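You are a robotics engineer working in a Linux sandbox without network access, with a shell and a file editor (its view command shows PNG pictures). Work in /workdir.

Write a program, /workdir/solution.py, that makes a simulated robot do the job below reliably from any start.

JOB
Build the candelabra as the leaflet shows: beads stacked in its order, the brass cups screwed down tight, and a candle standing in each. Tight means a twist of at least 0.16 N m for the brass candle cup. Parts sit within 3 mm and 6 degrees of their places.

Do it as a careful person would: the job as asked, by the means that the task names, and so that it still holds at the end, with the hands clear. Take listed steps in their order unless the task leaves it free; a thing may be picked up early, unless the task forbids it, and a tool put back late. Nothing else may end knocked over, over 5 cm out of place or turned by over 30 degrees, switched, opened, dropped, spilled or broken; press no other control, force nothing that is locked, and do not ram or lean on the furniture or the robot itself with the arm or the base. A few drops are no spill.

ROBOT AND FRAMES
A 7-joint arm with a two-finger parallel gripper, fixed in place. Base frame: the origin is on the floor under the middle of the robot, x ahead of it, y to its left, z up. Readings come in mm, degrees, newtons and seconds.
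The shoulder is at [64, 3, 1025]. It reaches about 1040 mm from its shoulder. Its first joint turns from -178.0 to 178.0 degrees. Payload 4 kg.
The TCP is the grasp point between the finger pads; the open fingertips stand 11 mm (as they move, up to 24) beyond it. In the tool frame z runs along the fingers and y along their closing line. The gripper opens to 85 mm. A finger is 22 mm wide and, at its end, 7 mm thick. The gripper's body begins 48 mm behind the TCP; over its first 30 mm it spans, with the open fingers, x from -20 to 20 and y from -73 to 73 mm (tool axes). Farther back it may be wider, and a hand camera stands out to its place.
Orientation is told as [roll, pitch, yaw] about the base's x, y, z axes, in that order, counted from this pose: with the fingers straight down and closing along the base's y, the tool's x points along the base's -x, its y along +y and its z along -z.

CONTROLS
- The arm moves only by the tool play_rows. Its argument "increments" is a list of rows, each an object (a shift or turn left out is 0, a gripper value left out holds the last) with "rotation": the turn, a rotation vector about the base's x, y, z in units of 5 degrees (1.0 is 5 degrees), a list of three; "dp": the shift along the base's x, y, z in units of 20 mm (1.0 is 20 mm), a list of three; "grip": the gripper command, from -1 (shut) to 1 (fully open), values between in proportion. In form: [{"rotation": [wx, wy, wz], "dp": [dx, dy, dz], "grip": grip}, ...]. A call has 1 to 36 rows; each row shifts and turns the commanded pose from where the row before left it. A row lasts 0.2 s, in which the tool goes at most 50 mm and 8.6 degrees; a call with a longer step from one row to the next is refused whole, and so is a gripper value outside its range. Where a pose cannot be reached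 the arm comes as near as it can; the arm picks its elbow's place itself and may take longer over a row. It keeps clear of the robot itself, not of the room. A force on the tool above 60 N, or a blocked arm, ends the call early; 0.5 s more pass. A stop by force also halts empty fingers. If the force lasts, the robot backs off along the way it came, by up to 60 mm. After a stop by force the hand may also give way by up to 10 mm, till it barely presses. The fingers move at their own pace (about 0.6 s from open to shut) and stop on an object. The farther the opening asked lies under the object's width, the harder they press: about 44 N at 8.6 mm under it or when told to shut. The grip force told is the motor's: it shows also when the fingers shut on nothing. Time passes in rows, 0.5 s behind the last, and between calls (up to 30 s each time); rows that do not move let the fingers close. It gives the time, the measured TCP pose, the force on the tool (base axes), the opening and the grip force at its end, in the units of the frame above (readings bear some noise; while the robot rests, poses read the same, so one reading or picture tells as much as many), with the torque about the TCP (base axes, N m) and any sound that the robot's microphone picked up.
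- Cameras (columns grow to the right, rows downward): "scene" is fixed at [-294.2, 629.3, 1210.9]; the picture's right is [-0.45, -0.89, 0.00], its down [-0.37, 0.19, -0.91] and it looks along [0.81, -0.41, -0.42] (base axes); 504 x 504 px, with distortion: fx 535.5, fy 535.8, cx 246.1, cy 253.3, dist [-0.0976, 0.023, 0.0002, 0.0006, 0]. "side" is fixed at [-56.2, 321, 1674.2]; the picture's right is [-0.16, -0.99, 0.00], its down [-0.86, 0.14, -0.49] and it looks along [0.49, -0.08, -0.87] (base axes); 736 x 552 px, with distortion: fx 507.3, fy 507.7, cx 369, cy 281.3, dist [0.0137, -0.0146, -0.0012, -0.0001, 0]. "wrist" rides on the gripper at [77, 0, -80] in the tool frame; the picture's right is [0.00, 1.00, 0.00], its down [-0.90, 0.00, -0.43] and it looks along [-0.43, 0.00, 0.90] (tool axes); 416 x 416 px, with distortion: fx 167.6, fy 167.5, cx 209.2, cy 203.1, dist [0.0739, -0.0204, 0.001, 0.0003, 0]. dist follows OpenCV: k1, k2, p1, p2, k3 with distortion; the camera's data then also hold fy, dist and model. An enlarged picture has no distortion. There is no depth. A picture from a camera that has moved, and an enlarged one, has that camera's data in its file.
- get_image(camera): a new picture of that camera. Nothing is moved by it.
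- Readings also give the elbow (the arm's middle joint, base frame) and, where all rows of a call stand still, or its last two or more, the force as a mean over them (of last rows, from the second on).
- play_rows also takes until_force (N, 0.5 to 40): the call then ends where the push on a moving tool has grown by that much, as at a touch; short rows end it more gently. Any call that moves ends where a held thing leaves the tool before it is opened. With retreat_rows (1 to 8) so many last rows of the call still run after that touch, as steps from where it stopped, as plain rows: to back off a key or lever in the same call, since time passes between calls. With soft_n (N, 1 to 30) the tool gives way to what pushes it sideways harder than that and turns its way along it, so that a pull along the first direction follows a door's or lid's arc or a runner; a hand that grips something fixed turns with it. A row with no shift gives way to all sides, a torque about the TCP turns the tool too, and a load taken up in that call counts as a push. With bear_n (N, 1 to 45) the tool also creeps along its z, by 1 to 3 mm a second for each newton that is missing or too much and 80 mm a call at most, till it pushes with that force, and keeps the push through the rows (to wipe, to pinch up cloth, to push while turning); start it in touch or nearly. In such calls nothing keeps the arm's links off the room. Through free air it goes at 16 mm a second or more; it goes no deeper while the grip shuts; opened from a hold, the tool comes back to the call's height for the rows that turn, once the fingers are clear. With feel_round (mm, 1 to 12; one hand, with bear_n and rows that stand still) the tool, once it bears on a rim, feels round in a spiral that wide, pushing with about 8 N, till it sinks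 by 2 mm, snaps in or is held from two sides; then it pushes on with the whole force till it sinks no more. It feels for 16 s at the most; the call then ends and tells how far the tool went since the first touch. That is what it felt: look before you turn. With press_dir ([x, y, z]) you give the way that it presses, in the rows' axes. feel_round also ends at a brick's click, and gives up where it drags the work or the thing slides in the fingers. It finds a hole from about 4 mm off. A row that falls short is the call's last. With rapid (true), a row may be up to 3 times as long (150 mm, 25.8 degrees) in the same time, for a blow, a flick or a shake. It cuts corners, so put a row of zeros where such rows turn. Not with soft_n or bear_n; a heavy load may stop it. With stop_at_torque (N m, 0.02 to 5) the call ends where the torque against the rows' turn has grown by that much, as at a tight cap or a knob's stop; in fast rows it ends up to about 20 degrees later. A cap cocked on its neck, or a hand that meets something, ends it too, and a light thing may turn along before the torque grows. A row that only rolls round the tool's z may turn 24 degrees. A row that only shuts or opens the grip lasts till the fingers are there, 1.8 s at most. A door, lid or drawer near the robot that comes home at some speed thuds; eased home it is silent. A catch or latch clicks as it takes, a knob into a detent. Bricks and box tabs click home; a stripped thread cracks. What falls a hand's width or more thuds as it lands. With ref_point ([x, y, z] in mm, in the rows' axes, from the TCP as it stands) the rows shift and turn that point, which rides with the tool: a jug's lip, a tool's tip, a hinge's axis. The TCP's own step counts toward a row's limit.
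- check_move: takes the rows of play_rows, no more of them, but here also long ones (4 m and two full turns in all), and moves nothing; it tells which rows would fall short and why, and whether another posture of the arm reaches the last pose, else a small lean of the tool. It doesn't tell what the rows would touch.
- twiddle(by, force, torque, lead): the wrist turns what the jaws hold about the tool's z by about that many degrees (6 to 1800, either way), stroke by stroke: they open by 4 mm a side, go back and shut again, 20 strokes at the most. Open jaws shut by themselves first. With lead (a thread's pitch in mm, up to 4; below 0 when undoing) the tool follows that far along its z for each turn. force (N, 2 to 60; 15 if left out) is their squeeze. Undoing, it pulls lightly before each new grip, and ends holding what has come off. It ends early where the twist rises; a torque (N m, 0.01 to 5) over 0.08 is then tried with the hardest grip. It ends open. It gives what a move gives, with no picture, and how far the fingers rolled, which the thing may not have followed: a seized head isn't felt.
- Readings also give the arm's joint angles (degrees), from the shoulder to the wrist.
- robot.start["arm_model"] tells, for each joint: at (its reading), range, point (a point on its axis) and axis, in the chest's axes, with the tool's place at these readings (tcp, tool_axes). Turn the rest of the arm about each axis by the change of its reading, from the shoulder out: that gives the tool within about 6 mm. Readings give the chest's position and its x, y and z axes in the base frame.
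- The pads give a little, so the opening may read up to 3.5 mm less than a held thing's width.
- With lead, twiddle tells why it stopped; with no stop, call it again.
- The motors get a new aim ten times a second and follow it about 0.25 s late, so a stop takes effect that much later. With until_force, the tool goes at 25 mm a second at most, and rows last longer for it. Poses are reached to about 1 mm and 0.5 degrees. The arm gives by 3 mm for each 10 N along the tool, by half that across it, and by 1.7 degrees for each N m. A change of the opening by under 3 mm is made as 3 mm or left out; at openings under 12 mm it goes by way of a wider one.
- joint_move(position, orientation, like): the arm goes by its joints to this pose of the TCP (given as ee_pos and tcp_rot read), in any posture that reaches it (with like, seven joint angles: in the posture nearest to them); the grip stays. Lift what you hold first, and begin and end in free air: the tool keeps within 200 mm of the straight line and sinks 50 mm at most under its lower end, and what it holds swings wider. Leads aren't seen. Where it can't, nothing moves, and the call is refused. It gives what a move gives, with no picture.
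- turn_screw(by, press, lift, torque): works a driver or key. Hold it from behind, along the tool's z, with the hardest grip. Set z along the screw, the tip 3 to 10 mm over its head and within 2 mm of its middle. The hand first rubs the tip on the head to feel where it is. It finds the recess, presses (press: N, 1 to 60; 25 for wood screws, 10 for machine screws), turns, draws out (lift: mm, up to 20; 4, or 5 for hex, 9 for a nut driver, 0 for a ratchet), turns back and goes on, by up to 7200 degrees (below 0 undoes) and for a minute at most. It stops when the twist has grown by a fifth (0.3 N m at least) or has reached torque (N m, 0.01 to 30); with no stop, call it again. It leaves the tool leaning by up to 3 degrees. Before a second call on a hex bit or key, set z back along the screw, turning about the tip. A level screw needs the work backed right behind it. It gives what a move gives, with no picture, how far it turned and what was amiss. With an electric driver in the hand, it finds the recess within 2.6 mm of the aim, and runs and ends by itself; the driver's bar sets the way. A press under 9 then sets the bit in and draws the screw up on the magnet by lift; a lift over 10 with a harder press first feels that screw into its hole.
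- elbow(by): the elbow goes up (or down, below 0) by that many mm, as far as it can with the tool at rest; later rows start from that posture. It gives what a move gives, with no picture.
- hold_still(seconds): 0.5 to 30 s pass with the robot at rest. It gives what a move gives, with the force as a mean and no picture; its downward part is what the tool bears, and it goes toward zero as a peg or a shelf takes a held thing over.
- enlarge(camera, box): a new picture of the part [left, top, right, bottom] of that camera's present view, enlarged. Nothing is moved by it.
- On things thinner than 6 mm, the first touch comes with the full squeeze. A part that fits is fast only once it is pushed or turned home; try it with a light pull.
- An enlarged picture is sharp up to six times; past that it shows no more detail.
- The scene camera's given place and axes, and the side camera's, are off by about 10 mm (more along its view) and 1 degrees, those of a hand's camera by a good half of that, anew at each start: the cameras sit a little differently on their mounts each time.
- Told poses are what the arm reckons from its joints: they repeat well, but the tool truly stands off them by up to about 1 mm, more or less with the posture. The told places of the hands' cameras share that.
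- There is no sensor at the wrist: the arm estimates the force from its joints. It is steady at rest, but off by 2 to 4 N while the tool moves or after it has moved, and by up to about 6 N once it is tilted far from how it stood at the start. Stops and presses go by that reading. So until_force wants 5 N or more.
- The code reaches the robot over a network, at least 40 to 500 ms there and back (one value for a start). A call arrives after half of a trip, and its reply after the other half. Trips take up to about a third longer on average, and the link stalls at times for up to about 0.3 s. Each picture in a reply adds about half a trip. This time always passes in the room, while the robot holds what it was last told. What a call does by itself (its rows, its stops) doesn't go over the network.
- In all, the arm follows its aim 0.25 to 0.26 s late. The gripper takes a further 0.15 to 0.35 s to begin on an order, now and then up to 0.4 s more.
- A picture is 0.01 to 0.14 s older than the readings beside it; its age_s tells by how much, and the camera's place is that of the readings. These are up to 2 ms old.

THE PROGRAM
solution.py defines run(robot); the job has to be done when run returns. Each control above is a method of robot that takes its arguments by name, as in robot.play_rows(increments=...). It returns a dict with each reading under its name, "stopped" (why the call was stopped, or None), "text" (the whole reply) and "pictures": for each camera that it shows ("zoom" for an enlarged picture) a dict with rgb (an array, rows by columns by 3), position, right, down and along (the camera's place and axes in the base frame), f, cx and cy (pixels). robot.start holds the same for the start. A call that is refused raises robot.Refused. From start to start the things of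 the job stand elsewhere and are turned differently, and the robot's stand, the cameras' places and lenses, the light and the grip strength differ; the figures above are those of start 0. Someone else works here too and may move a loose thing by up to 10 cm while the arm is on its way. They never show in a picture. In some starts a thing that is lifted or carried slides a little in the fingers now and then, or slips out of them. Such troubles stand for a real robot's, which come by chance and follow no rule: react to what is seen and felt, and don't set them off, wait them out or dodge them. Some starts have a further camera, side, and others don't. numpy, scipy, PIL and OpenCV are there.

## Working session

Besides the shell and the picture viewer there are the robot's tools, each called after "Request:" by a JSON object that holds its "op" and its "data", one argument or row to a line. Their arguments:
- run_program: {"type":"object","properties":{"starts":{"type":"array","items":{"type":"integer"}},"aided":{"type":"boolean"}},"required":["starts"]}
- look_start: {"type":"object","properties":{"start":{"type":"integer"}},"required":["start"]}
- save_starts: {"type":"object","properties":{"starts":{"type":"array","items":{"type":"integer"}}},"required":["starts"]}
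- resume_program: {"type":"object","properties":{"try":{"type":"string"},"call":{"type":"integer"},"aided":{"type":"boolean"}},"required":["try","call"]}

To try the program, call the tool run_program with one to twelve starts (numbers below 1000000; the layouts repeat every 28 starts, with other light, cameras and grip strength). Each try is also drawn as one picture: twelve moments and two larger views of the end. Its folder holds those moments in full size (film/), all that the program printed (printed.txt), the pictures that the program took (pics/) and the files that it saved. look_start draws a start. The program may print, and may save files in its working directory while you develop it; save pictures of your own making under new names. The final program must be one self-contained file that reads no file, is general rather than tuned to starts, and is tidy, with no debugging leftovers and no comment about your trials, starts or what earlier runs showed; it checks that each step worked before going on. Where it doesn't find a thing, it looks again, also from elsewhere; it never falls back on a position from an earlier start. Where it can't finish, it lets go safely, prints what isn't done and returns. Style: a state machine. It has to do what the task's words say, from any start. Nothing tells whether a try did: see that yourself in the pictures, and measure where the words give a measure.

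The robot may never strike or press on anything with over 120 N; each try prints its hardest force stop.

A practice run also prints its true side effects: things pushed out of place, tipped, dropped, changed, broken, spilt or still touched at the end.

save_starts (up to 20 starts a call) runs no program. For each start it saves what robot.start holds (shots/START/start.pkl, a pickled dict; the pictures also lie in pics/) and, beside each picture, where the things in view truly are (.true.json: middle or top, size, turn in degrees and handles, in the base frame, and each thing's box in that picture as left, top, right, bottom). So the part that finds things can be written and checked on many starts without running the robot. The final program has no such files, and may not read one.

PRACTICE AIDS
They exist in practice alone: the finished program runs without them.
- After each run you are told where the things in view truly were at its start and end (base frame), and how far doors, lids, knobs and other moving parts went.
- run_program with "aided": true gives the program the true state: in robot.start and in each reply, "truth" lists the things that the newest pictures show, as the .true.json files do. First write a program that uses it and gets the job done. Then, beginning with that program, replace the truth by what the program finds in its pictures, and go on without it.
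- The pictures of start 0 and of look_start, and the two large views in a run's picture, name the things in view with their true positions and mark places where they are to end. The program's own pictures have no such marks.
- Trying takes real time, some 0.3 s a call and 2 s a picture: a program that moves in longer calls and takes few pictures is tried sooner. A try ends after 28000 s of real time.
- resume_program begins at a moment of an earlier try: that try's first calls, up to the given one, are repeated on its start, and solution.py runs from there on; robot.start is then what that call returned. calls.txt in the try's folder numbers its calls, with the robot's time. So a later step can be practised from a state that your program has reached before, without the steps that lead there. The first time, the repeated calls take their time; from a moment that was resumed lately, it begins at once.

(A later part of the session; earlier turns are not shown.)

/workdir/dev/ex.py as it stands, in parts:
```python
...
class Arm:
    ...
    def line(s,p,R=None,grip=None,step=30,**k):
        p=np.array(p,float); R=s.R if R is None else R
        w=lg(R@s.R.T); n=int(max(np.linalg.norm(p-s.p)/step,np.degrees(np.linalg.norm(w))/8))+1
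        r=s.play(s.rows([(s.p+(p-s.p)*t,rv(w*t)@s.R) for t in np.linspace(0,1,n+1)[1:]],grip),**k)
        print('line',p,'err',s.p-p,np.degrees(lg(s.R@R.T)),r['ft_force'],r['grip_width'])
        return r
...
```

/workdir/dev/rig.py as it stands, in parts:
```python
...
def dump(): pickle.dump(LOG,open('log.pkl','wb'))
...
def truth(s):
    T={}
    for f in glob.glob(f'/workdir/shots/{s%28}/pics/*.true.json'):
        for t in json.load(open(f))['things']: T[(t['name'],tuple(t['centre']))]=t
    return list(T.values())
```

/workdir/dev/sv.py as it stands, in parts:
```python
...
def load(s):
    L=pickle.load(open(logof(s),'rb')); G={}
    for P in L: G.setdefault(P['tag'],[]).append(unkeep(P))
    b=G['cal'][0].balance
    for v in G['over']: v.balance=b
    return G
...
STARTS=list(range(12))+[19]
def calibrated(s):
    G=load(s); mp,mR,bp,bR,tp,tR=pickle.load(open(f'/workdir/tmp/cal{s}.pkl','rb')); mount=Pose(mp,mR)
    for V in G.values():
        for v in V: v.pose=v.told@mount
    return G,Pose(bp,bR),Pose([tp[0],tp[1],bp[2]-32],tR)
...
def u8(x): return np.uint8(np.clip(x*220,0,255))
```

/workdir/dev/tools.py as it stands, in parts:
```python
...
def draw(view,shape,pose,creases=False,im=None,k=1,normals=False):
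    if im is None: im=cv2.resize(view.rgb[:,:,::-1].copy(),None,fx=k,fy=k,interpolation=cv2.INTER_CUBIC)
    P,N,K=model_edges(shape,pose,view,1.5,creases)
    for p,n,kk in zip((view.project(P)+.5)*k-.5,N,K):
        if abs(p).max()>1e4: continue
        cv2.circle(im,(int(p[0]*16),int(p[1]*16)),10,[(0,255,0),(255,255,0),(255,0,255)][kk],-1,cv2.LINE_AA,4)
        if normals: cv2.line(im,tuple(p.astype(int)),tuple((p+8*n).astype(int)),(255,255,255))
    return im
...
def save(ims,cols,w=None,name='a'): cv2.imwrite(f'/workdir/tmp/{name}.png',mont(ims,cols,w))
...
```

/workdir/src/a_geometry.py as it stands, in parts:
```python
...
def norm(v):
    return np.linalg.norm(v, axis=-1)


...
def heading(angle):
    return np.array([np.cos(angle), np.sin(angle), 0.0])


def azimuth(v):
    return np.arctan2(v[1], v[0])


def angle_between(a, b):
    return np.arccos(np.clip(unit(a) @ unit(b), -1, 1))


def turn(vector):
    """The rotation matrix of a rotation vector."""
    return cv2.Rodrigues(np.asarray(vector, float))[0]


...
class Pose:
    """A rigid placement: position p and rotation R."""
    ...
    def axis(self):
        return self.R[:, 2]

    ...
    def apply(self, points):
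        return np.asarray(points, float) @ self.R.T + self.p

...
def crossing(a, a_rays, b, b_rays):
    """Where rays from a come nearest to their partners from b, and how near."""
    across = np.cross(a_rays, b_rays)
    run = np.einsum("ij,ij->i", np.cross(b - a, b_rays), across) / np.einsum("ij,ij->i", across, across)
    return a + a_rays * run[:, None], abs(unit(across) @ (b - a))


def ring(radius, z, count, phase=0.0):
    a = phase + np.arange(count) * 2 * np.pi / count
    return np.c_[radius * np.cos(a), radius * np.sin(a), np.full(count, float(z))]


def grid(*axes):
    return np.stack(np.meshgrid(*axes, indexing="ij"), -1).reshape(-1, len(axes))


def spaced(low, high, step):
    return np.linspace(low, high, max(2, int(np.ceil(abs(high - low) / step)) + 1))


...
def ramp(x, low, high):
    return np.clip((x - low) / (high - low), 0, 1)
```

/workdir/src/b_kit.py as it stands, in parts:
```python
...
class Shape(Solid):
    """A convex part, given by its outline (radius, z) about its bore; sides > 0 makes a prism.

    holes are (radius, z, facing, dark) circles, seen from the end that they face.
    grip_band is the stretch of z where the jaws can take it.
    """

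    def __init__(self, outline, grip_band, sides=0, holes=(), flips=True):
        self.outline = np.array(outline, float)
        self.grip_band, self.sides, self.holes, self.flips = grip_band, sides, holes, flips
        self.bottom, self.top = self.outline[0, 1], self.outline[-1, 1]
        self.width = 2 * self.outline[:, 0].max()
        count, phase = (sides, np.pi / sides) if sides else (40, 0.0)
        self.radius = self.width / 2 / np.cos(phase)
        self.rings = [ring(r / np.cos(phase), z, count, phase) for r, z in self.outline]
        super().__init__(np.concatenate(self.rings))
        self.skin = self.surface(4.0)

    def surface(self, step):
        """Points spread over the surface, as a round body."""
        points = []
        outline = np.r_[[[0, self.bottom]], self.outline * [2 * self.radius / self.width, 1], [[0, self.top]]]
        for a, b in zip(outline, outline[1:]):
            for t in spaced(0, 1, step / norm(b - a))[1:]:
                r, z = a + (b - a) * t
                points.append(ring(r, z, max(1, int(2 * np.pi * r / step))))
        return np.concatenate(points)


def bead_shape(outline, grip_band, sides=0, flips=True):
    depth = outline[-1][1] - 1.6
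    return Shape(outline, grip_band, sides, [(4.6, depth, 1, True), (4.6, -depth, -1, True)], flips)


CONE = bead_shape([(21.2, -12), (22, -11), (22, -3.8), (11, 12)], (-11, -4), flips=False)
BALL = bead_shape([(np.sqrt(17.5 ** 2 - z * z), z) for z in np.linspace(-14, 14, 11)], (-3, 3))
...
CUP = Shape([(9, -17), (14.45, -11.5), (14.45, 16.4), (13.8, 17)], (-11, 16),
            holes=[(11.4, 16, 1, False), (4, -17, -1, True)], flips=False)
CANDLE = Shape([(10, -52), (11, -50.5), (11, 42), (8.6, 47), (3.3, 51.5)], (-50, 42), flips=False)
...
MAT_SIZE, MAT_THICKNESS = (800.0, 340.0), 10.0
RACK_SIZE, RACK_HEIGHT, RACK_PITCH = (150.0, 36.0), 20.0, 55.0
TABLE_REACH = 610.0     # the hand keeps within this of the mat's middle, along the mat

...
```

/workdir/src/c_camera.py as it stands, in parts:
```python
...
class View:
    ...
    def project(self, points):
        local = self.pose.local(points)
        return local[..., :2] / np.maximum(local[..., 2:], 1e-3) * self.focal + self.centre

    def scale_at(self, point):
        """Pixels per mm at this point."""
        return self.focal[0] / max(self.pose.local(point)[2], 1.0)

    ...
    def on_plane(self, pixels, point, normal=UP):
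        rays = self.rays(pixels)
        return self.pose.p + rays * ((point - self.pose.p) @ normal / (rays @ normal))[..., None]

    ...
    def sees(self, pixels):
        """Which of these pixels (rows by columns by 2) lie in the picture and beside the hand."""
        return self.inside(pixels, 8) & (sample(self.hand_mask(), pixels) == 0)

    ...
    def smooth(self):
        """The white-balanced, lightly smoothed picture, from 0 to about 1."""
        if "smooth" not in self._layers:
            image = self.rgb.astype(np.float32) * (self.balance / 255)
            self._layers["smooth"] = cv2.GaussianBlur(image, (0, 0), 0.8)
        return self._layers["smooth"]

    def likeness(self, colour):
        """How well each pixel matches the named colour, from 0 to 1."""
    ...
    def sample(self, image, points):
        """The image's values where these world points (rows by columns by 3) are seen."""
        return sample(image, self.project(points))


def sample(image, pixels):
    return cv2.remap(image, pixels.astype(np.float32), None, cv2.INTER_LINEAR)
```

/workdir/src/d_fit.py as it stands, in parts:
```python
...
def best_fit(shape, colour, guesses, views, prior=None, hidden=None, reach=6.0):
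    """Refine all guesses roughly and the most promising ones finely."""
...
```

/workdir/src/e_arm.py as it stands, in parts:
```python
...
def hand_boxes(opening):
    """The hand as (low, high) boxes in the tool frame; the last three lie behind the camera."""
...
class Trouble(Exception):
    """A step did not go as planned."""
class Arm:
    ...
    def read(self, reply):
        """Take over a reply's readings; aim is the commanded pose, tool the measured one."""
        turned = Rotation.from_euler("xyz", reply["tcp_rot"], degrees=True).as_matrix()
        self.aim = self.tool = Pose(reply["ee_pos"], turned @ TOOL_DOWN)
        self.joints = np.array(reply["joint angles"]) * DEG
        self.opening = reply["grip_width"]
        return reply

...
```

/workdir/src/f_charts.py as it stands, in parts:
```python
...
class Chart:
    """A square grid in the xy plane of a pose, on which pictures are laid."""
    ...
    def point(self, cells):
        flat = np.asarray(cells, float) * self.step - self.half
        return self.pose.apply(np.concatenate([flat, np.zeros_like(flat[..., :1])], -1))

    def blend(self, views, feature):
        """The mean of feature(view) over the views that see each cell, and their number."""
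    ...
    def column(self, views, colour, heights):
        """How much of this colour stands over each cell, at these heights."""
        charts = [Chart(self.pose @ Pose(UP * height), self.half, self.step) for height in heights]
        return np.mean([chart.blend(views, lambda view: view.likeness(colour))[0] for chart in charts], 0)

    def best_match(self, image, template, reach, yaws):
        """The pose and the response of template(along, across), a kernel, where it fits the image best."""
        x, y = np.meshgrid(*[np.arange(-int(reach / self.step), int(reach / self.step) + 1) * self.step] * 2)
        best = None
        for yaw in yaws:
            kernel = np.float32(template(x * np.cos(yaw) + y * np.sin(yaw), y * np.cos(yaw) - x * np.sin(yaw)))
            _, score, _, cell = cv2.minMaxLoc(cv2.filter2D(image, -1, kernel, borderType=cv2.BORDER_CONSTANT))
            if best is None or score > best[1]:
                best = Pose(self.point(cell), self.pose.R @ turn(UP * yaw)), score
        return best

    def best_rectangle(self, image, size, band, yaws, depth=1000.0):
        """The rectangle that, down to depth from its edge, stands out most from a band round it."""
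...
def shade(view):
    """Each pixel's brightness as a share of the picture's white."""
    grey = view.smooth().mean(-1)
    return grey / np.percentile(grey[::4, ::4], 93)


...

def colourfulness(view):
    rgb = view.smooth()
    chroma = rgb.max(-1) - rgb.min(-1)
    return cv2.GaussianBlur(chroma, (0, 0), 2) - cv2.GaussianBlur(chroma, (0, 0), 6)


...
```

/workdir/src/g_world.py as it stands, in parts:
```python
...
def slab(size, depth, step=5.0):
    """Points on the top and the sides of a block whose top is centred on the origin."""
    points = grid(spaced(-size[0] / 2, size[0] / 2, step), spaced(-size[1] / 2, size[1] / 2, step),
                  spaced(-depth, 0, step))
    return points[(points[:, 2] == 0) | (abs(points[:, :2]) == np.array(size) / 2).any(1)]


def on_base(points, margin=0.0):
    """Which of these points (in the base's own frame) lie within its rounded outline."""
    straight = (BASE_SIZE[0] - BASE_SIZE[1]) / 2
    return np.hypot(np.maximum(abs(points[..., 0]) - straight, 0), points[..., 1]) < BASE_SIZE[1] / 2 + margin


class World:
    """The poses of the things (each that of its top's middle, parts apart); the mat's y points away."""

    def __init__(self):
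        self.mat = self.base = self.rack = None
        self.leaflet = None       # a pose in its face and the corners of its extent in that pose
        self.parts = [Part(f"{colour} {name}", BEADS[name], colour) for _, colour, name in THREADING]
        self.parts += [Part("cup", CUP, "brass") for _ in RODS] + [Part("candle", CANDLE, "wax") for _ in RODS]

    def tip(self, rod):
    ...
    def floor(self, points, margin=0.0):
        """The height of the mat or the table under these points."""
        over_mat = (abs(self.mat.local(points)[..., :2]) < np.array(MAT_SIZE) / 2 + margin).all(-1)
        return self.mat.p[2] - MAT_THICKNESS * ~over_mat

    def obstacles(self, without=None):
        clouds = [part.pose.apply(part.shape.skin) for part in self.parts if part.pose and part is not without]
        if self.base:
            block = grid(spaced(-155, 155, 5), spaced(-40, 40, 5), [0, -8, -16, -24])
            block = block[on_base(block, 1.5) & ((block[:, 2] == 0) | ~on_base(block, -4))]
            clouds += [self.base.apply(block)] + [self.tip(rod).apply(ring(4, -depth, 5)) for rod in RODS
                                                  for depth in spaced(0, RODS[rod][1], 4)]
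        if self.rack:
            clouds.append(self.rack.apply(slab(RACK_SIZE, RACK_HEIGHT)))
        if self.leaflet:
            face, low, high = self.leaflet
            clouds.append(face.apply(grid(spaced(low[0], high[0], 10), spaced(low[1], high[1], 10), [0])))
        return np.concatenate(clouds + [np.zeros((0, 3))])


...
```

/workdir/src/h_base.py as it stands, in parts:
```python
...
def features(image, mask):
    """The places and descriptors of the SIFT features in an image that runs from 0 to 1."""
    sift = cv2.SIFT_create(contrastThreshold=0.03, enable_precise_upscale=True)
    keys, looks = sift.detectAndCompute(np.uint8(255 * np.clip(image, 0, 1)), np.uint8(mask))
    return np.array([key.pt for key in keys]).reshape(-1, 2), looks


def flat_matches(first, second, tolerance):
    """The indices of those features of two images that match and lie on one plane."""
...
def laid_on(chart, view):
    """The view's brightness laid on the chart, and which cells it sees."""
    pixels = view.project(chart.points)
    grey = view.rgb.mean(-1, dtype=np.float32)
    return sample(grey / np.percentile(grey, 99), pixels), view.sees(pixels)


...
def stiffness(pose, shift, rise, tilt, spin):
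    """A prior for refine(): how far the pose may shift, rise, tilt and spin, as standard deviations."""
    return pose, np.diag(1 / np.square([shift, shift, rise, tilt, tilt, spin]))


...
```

View /workdir/tmp/a.png

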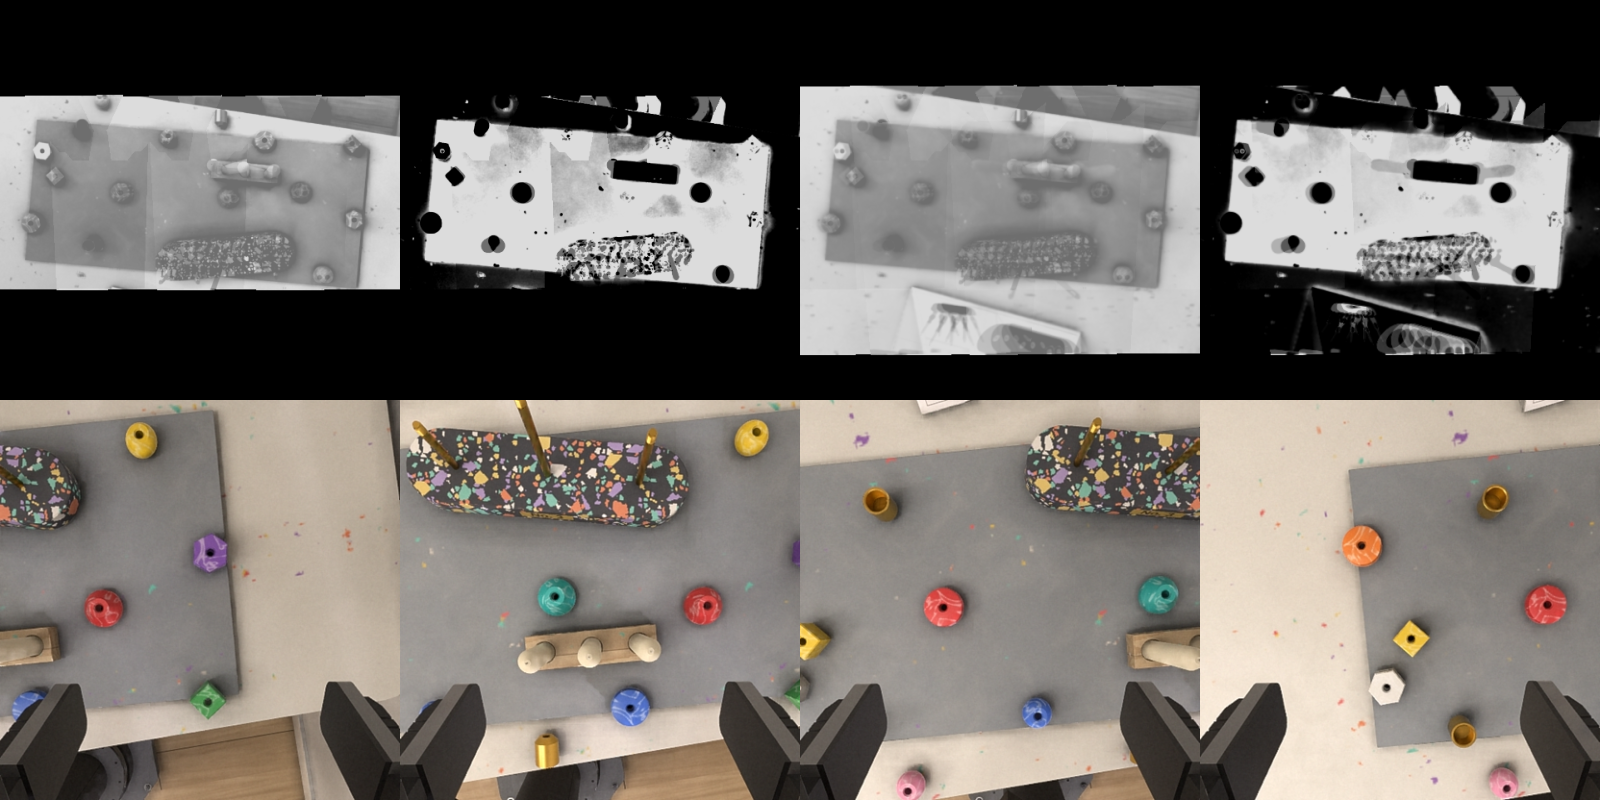

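```bash
cd /workdir; python - <<'E'
p='src/b_kit.py'; s=open(p).read()
s=s.replace('''    grip_band is the stretch of z where the jaws can take it.
    """

    def __init__(self, outline, grip_band, sides=0, holes=(), flips=True):
        self.outline = np.array(outline, float)
        self.grip_band, self.sides, self.holes, self.flips = grip_band, sides, holes, flips
''','''    grip_band is the stretch of z where the jaws can take it; flips tells whether its ends are alike.
    rests are the tilts of its bore, in degrees, at which it can lie on a table.
    """

    def __init__(self, outline, grip_band, sides=0, holes=(), flips=True, rests=(0, 90)):
        self.outline = np.array(outline, float)
        self.grip_band, self.sides, self.holes, self.flips, self.rests = grip_band, sides, holes, flips, rests
''')
s=s.replace('''def bead_shape(outline, grip_band, sides=0, flips=True):
    depth = outline[-1][1] - 1.6
    return Shape(outline, grip_band, sides, [(4.6, depth, 1, True), (4.6, -depth, -1, True)], flips)
''','''def bead_shape(outline, grip_band, sides=0, **more):
    depth = outline[-1][1] - 1.6
    return Shape(outline, grip_band, sides, [(4.6, depth, 1, True), (4.6, -depth, -1, True)], **more)
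''')
s=s.replace("(-11, -4), flips=False)","(-11, -4), flips=False, rests=(0, 90, 125, 180))")
s=s.replace("(4, -17, -1, True)], flips=False)","(4, -17, -1, True)], flips=False, rests=(0, 90, 180))")
s=s.replace("TABLE_REACH = 610.0 ","LEAFLET_SIZE, LEAFLET_LEAN = (470.0, 330.0), 60 * DEG\nTABLE_REACH = 575.0 ")
open(p,'w').write(s)

p='src/g_world.py'; s=open(p).read()
s=s.replace('''        self.mat = self.base = self.rack = None
        self.leaflet = None       # a pose in its face and the corners of its extent in that pose
''','''        self.mat = self.base = self.rack = self.leaflet = None
''').replace('''"""The poses of the things (each that of its top's middle, parts apart); the mat's y points away."""''','''"""The poses of the things: of a part's centre, else of a top's middle. The mat's y points away from the robot."""''')
s=s.replace('''            face, low, high = self.leaflet
            clouds.append(face.apply(grid(spaced(low[0], high[0], 10), spaced(low[1], high[1], 10), [0])))
''','''            clouds.append(self.leaflet.apply(slab(LEAFLET_SIZE, 0.0, 10.0)))
''')
s=s.replace('''    def obstacles(''','''    def ground(self, points):
        """The height of what a loose part would lie on at these points."""
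        local = self.base.local(points)
        return np.where(on_base(local), points[..., 2] - local[..., 2] / self.base.axis[2], self.floor(points))

    def obstacles(''')
open(p,'w').write(s)

p='src/f_charts.py'; s=open(p).read()
s=s.replace('''    def best_match(''','''    def spots(self, image, allowed, least, count):
        """The points of the strongest blobs of about a bead's size, among the allowed cells."""
        contrast = (cv2.GaussianBlur(image, (0, 0), 12 / self.step) - cv2.GaussianBlur(image, (0, 0), 30 / self.step))
        peaks = contrast == cv2.dilate(contrast, np.ones([int(30 / self.step) | 1] * 2))
        rows, columns = np.nonzero(peaks & allowed & (contrast > least))
        strongest = np.argsort(-contrast[rows, columns])[:count]
        return list(self.points[rows[strongest], columns[strongest]])

    def best_match(''')
s=s.replace('''def colourfulness(''','''def paleness(view):
    """High on white things, and higher still on a dark bore or crease among white."""
    rgb, grey = view.smooth(), shade(view)
    plain = ramp(np.ptp(rgb, axis=-1) / rgb.max(), 0.14, 0.07)
    side = int(14 * view.focal[0] / max(view.range, 100.0)) | 1
    filled = cv2.morphologyEx(grey, cv2.MORPH_CLOSE, np.ones((side, side)))
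    return np.float32(plain * ramp(filled, 0.7, 0.9) * (1 + 12 * (filled - grey)))


def colourfulness(''')
open(p,'w').write(s)
E
cat > src/i_find.py <<'E'


# ----------------------------------------------------------------------------- finding things

def fit_mat(views, rough):
    chart = Chart(rough, 480, 2.0)
    return chart.best_rectangle(chart.blend(views, matness)[0], MAT_SIZE, 8, np.arange(-9, 9.1, 0.3) * DEG, 8)[0]


def find_leaflet(views, mat):
    """The pose of the leaflet, which leans back behind the mat, from its print as pairs of views see it."""
    def standing(x, y, yaw):
        return (mat @ Pose([x, y, -MAT_THICKNESS], turn(UP * yaw) @ turn(X_AXIS * LEAFLET_LEAN))
                @ Pose([0, LEAFLET_SIZE[1] / 2, 0]))

    chart = Chart(standing(0, MAT_SIZE[1] / 2 + 80, 0), 420, 1.5)
    found = [(view, features(image, seen & (chart.points[..., 2] > mat.p[2] - 20)))
             for view in views for image, seen in [laid_on(chart, view)]]
    points = [np.zeros((0, 3))]
    for (a, in_a), (b, in_b) in itertools.combinations(found, 2):
        if norm(a.pose.p - b.pose.p) > 100:
            i, j = flat_matches(in_a, in_b, 1.5)
            crossed, gap = crossing(a.pose.p, chart.point(in_a[0][i]) - a.pose.p,
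                                    b.pose.p, chart.point(in_b[0][j]) - b.pose.p)
            points.append(mat.local(crossed[gap < 2]))
    x, y, z = np.concatenate(points).T
    foot = y - (z + MAT_THICKNESS) / np.tan(LEAFLET_LEAN)
    x, foot = (values[(z > 10) & (z < 300) & (foot > MAT_SIZE[1] / 2 - 30)] for values in (x, foot))
    if len(x) < 30:
        raise Trouble("the leaflet isn't seen")
    middle = np.mean(np.percentile(x, [2, 98]))
    y, slope = least_squares(lambda line: line[0] + line[1] * (x - middle) - foot, [np.median(foot), 0],
                             loss="cauchy", f_scale=2.0).x
    return standing(middle, y, np.arctan(slope))


def rest_guesses(shape, point, world):
    """The poses in which a part may lie with its centre at about this point; it may lean on an edge."""
    spins = np.arange(3) * 2 * np.pi / 3 / shape.sides if shape.sides else [0.0]
    turns = [turn(UP * spin) for spin in spins]
    turns += [turn(25 * DEG * heading(way)) @ R for way in np.arange(4) * np.pi / 2 for R in turns]
    for tilt in shape.rests[1:]:
        ways = [0] if tilt == 180 else np.arange(0, 180 if shape.flips else 360, 15 if shape is CANDLE else 30)
        turns += [turn(UP * way * DEG) @ turn(Y_AXIS * tilt * DEG) for way in ways]
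    ground = world.ground(point)
    return [Pose([*point[:2], ground - (shape.corners @ R[2]).min()], R) for R in turns]


def behind_hand(view, points):
    """Which of these points a finger hides from the camera."""
    eye, local = view.tool.local(view.pose.p), view.tool.local(points)
    low, high = np.array(hand_boxes(view.opening)[:8]).transpose(1, 0, 2)
    with np.errstate(divide="ignore", invalid="ignore"):
        a, b = ((side - eye) / (local - eye)[:, None] for side in (low, high))
    enter, leave = np.minimum(a, b).max(-1), np.maximum(a, b).min(-1)
    return ((enter < leave) & (enter < 1.0) & (leave > 0)).any(1)


def showing(views, point):
    return [view for view in views if view.sees(view.project(point)[None, None])[0, 0]]


def detect(parts, views, world, centre, radius):
    """Fit each kind among these parts wherever its colour shows within radius; the fits, best first."""
    chart = Chart(Pose(centre, world.mat.R), radius + 60, 3.0)
    chart.points[..., 2] = world.ground(chart.points) + 13
    beside = abs(world.mat.local(chart.points)[..., :2]) - np.array(MAT_SIZE) / 2
    in_leaflet = world.leaflet.local(chart.points)
    allowed = ((norm((chart.points - centre)[..., :2]) < radius) & (beside < 170).all(-1)
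               & ((in_leaflet[..., 2] > 0) | (abs(in_leaflet[..., 0]) > LEAFLET_SIZE[0] / 2)))
    found = []
    for shape, colour in dict.fromkeys((part.shape, part.colour) for part in parts):
        image, seen = chart.blend(views, paleness if colour == "white" else lambda view: view.likeness(colour))
        spots = chart.spots(image, allowed & (seen > 0), 0.12, 10 if shape is CUP else 6)
        if shape is CANDLE:
            upright = chart.column(views, colour, world.mat.p[2] - centre[2] + np.array([35, 55, 75, 95]))
            spots += chart.spots(upright, allowed, 0.08, 5)
        for spot in spots:
            fit = fit_loose(shape, colour, rest_guesses(shape, spot, world), showing(views, spot), world)
            if fit:
                found.append((shape, colour, fit))
    return sorted(found, key=lambda entry: -entry[2].score)


def fit_loose(shape, colour, guesses, views, world):
    """The best fit from these guesses, if it is good and the part rests on something."""
    if not views:
        return None
    fit = best_fit(shape, colour, guesses, views, lambda guess: stiffness(guess, 100, 3.0, 10, 10), behind_hand)
    corners = fit.pose.apply(shape.corners)
    gap = (corners[:, 2] - world.ground(corners)).min()
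    return fit if fit.support > 0.4 and -8 < gap < 12 else None


def take_stock(views, world, centre, radius):
    """Bring the loose parts' poses up to date from these views; returns the parts that were seen."""
    loose = [part for part in world.parts if not part.placed]
    seen = []
    for shape, colour, fit in detect(loose, views, world, centre, radius):
        others = [part for part in world.parts if part in seen or part.placed]
        kin = [part for part in loose if (part.shape, part.colour) == (shape, colour) and part not in seen]
        if kin and not any(overlap(shape, fit.pose, other) for other in others):
            part = min(kin, key=lambda part: norm(part.pose.p - fit.pose.p) if part.pose else 25.0)
            part.pose, part.fit = fit.pose, fit
            seen.append(part)
    return seen


def overlap(shape, pose, other):
    """Whether a shape at this pose would be where the other part is."""
    cores = [p.apply(spaced(0.7 * s.bottom, 0.7 * s.top, 4.0)[:, None] * UP)
             for s, p in ((shape, pose), (other.shape, other.pose))]
    return norm(cores[0][:, None] - cores[1]).min() < 18
E
python - <<'E'
p='/workdir/src/f_charts.py'; s=open(p).read()
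s=s.replace("    side = int(14 * view.focal[0] / max(view.range, 100.0)) | 1\n","    side = int(14 * view.scale_at(view.subject)) | 1\n")
open(p,'w').write(s)
E
cat >> dev/sv.py <<'E'
def world_of(s):
    G,base,mat=calibrated(s); W=World(); W.base=base
    f=f'/workdir/tmp/w{s}.pkl'
    if not os.path.exists(f):
        mat=fit_mat(G['near']+G['full'],mat); lf=find_leaflet(G['over']+G['full']+G['near']+G['cal'],mat); pickle.dump((mat.p,mat.R,lf.p,lf.R),open(f,'wb'))
    a=pickle.load(open(f,'rb')); W.mat=Pose(*a[:2]); W.leaflet=Pose(*a[2:])
    for V in G.values():
        for v in V: v.subject=v.on_plane(np.array([208.,208]),W.mat.p)
    return G,W
E
cat > dev/t9.py <<'E'
from sv import *
ims=[]
for s in ([int(a) for a in sys.argv[1:]] or STARTS):
    G,W=world_of(s); t0=time.time(); V=G['near']
    seen=take_stock(V,W,W.mat.p,620); T=truth(s); out=[]
    for p in W.parts:
        if not p.pose: out.append(f'{p.name} MISSING'); continue
        c=[t for t in T if t['name'].startswith(p.name)]; tilt=angle_between(p.pose.axis,UP)/DEG
        if p.shape.flips: tilt=min(tilt,180-tilt)
        if p.name=='cup': out.append('cup(%.0f,%.0f,%.0f t%.0f s%.2f)'%(*W.mat.local(p.pose.p),tilt,p.fit.support)); continue
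        t=min(c,key=lambda t:norm(t['centre']-p.pose.p)); e=p.pose.p-t['centre']
        if norm(e)>3 or abs(tilt-t['tilt'])>6 or p.fit.support<.6: out.append('%s e%s t%.0f/%d s%.2f'%(p.name,e.round(0),tilt,t['tilt'],p.fit.support))
    print(s,'%.1fs'%(time.time()-t0),*out,sep=' | ')
    for v in V:
        im=None
        for p in seen: im=draw(v,p.shape,p.pose,im=im)
        ims.append(im)
save(ims[:16],4)
E
cd dev; python t9.py
```

```text
0 | 7.1s | purple hexagon e[-0. -1. -0.] t6/0 s0.79 | pink ball e[-2. -1. -4.] t2/0 s0.98 | red disc e[-1. -1.  1.] t7/0 s0.82 | blue disc e[-0. -1. -4.] t1/0 s0.81 | white hexagon e[ 276. -434.    1.] t84/16 s0.45 | cup(97,-34,18 t1 s0.80) | cup(-43,-201,-0 t90 s0.81) | cup(-348,100,14 t18 s0.74) | candle e[-406.  247.  -17.] t28/0 s0.44
1 | 6.5s | purple hexagon e[ 0. -2. -3.] t6/0 s0.68 | yellow ball e[ 1. -3. -6.] t1/180 s0.98 | yellow cube e[-1. -2. -4.] t3/0 s0.94 | red disc e[ 0. -1. -5.] t5/0 s0.99 | cup(-259,125,16 t1 s0.88) | cup(111,-32,19 t3 s1.00) | cup(-17,-126,16 t1 s0.86) | candle e[-417.  262.  -14.] t28/0 s0.49 | candle e[ 1. -3. -5.] t0/0 s0.79 | candle e[-182.  -18.  -14.] t24/0 s0.48Traceback (most recent call last):
  File "/workdir/dev/t9.py", line 11, in <module>
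    t=min(c,key=lambda t:norm(t['centre']-p.pose.p)); e=p.pose.p-t['centre']
ValueError: min() iterable argument is empty
```

```bash
cd /workdir/dev; cat > t10.py <<'E'
from sv import *
ims=[]
for s in (0,1,4,7,10):
    G,W=world_of(s); V=G['near']
    ch=Chart(W.mat,540,3.0); ch.points[...,2]=W.ground(ch.points)+13
    for im in (ch.blend(V,paleness)[0]/2,ch.column(V,'wax',[35,55,75,95]),ch.blend(V,lambda v:v.likeness('wax'))[0]):
        ims.append(cv2.cvtColor(u8(im),8)[::-1][90:-80])
save(ims,3,600)
E
python t10.py
```

```text
(no output)
```

View /workdir/tmp/a.png

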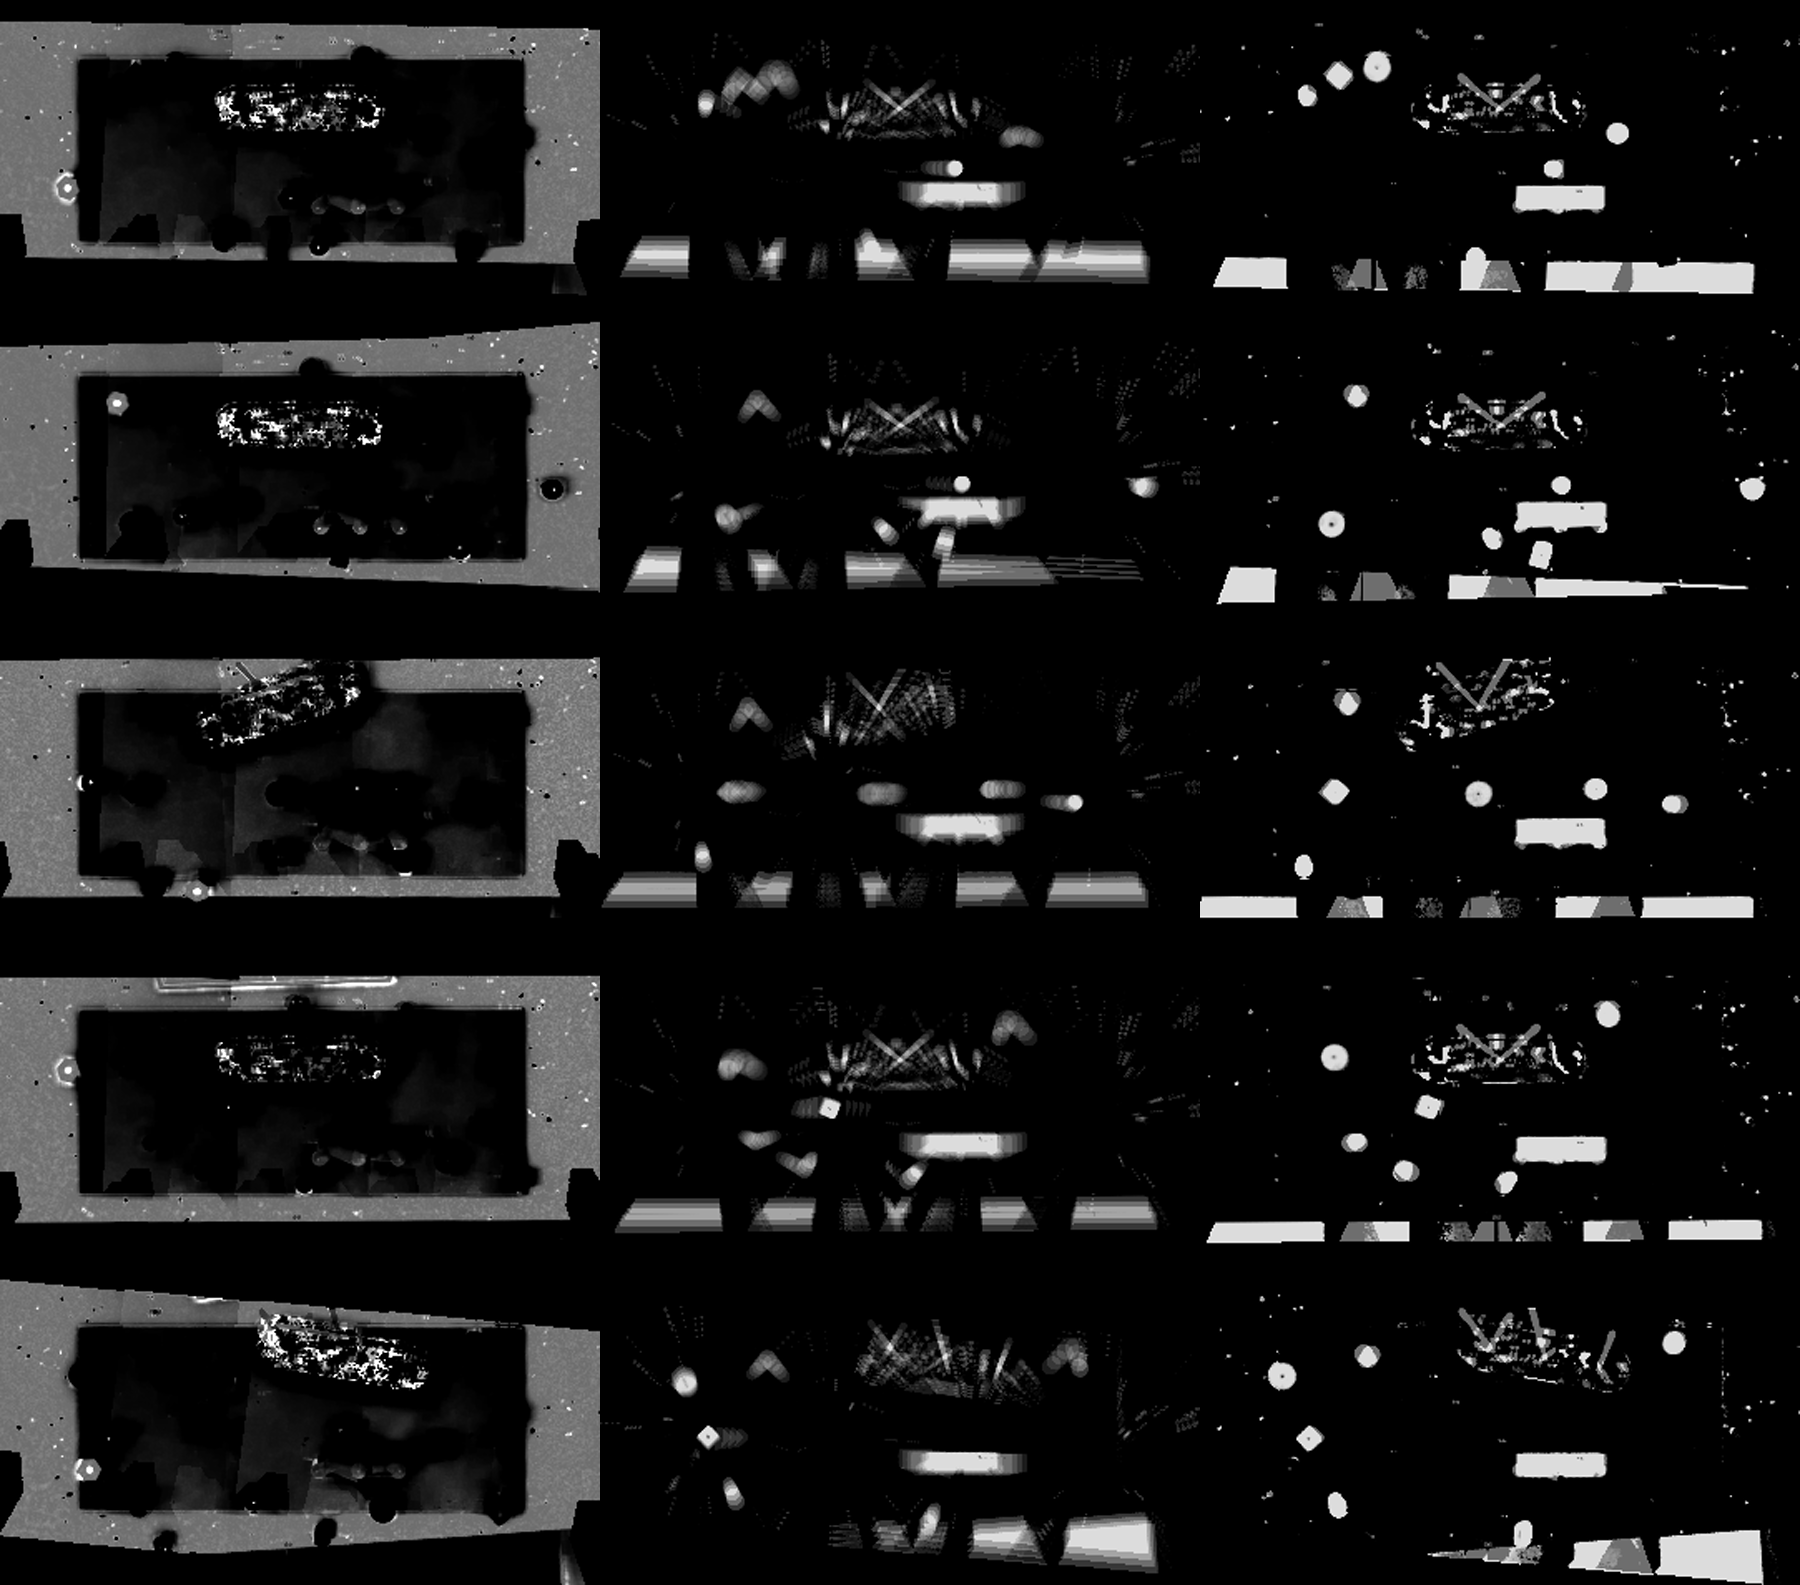

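```bash
cd /workdir/dev; cat > t10.py <<'E'
from sv import *
for s in STARTS:
    G,W=world_of(s); V=G['near']+G['cal']; C=[np.array(t['centre']) for t in truth(s) if t['name']=='candle']
    C.sort(key=lambda c:W.mat.local(c)[0]); rack=Pose([*C[1][:2],W.mat.p[2]+20],turn(UP*azimuth(C[2]-C[0])))
    def hsv(P):
        o=[]
        for v in V:
            px=v.project(P)[None]; ok=v.sees(px)[0]
            if ok.any(): o.append(sample(cv2.cvtColor(v.smooth(),cv2.COLOR_RGB2HSV),px)[0][ok])
        o=np.concatenate(o); return ' '.join(str(np.percentile(o[:,k],[10,50,90]).round(2 if k else 0)) for k in (0,1))
    wax=np.concatenate([c+ring(5,z,6) for c in C for z in (0,20,40)])
    wood=rack.apply(grid([-68,-30,-25,25,30,68],[-12,-6,6,12],[0]))
    tab=W.mat.apply(grid([-470,-450,450,470],np.arange(-100,100,10),[-10]))
    print(s,'wax',hsv(wax),'wood',hsv(wood),'table',hsv(tab))
    if s in (0,3,7):
        ch=Chart(rack,120,1); im=ch.blend(G['near'],lambda v:v.likeness('wax'))[0]; print((im[120-14:120+14].mean(0)>.5).nonzero()[0][[0,-1]]-120,(im[:,120+25:120+30].mean(1)[90:150]>.5).nonzero()[0][[0,-1]]-30)
E
python t10.py
```

```text
0 wax [45. 47. 50.] [0.12 0.15 0.16] wood [35. 36. 47.] [0.16 0.25 0.31] table [ 74. 103. 180.] [0.01 0.02 0.09]
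[-81  80] [-22  21]
1 wax [44. 47. 48.] [0.12 0.14 0.16] wood [34. 36. 46.] [0.15 0.26 0.3 ] table [ 45.  64. 171.] [0.01 0.02 0.05]
2 wax [41. 44. 47.] [0.12 0.15 0.18] wood [33. 34. 43.] [0.14 0.26 0.28] table [ 41.  50. 202.] [0.01 0.02 0.06]
3 wax [44. 47. 51.] [0.13 0.15 0.16] wood [34. 36. 46.] [0.15 0.25 0.28] table [ 57.  90. 180.] [0.01 0.02 0.19]
[-83  81] [-21  21]
4 wax [42. 46. 48.] [0.12 0.14 0.16] wood [34. 36. 46.] [0.15 0.26 0.3 ] table [ 41.  67. 178.] [0.01 0.02 0.04]
5 wax [42. 45. 47.] [0.12 0.14 0.16] wood [34. 36. 46.] [0.15 0.27 0.31] table [ 45.  85. 192.] [0.01 0.02 0.04]
6 wax [42. 44. 46.] [0.13 0.16 0.17] wood [33. 35. 43.] [0.17 0.27 0.3 ] table [41. 52. 65.] [0.01 0.02 0.04]
7 wax [43. 46. 48.] [0.13 0.15 0.17] wood [33. 35. 45.] [0.16 0.27 0.31] table [ 40.  70. 216.] [0.01 0.02 0.04]
[-83  80] [-21  23]
8 wax [44. 47. 50.] [0.1  0.13 0.15] wood [35. 36. 45.] [0.14 0.24 0.27] table [ 64. 127. 207.] [0.01 0.02 0.03]
9 wax [41. 44. 48.] [0.12 0.14 0.17] wood [32. 35. 46.] [0.14 0.27 0.3 ] table [ 28. 168. 215.] [0.01 0.02 0.05]
10 wax [41. 45. 48.] [0.12 0.14 0.17] wood [33. 35. 44.] [0.13 0.28 0.3 ] table [ 38.  52. 129.] [0.01 0.03 0.17]
11 wax [42. 45. 48.] [0.12 0.15 0.17] wood [34. 35. 43.] [0.16 0.26 0.29] table [ 37.  58. 143.] [0.01 0.02 0.04]
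19 wax [42. 44. 47.] [0.11 0.14 0.15] wood [33. 35. 43.] [0.13 0.25 0.29] table [ 38. 197. 259.] [0.   0.02 0.04]
```

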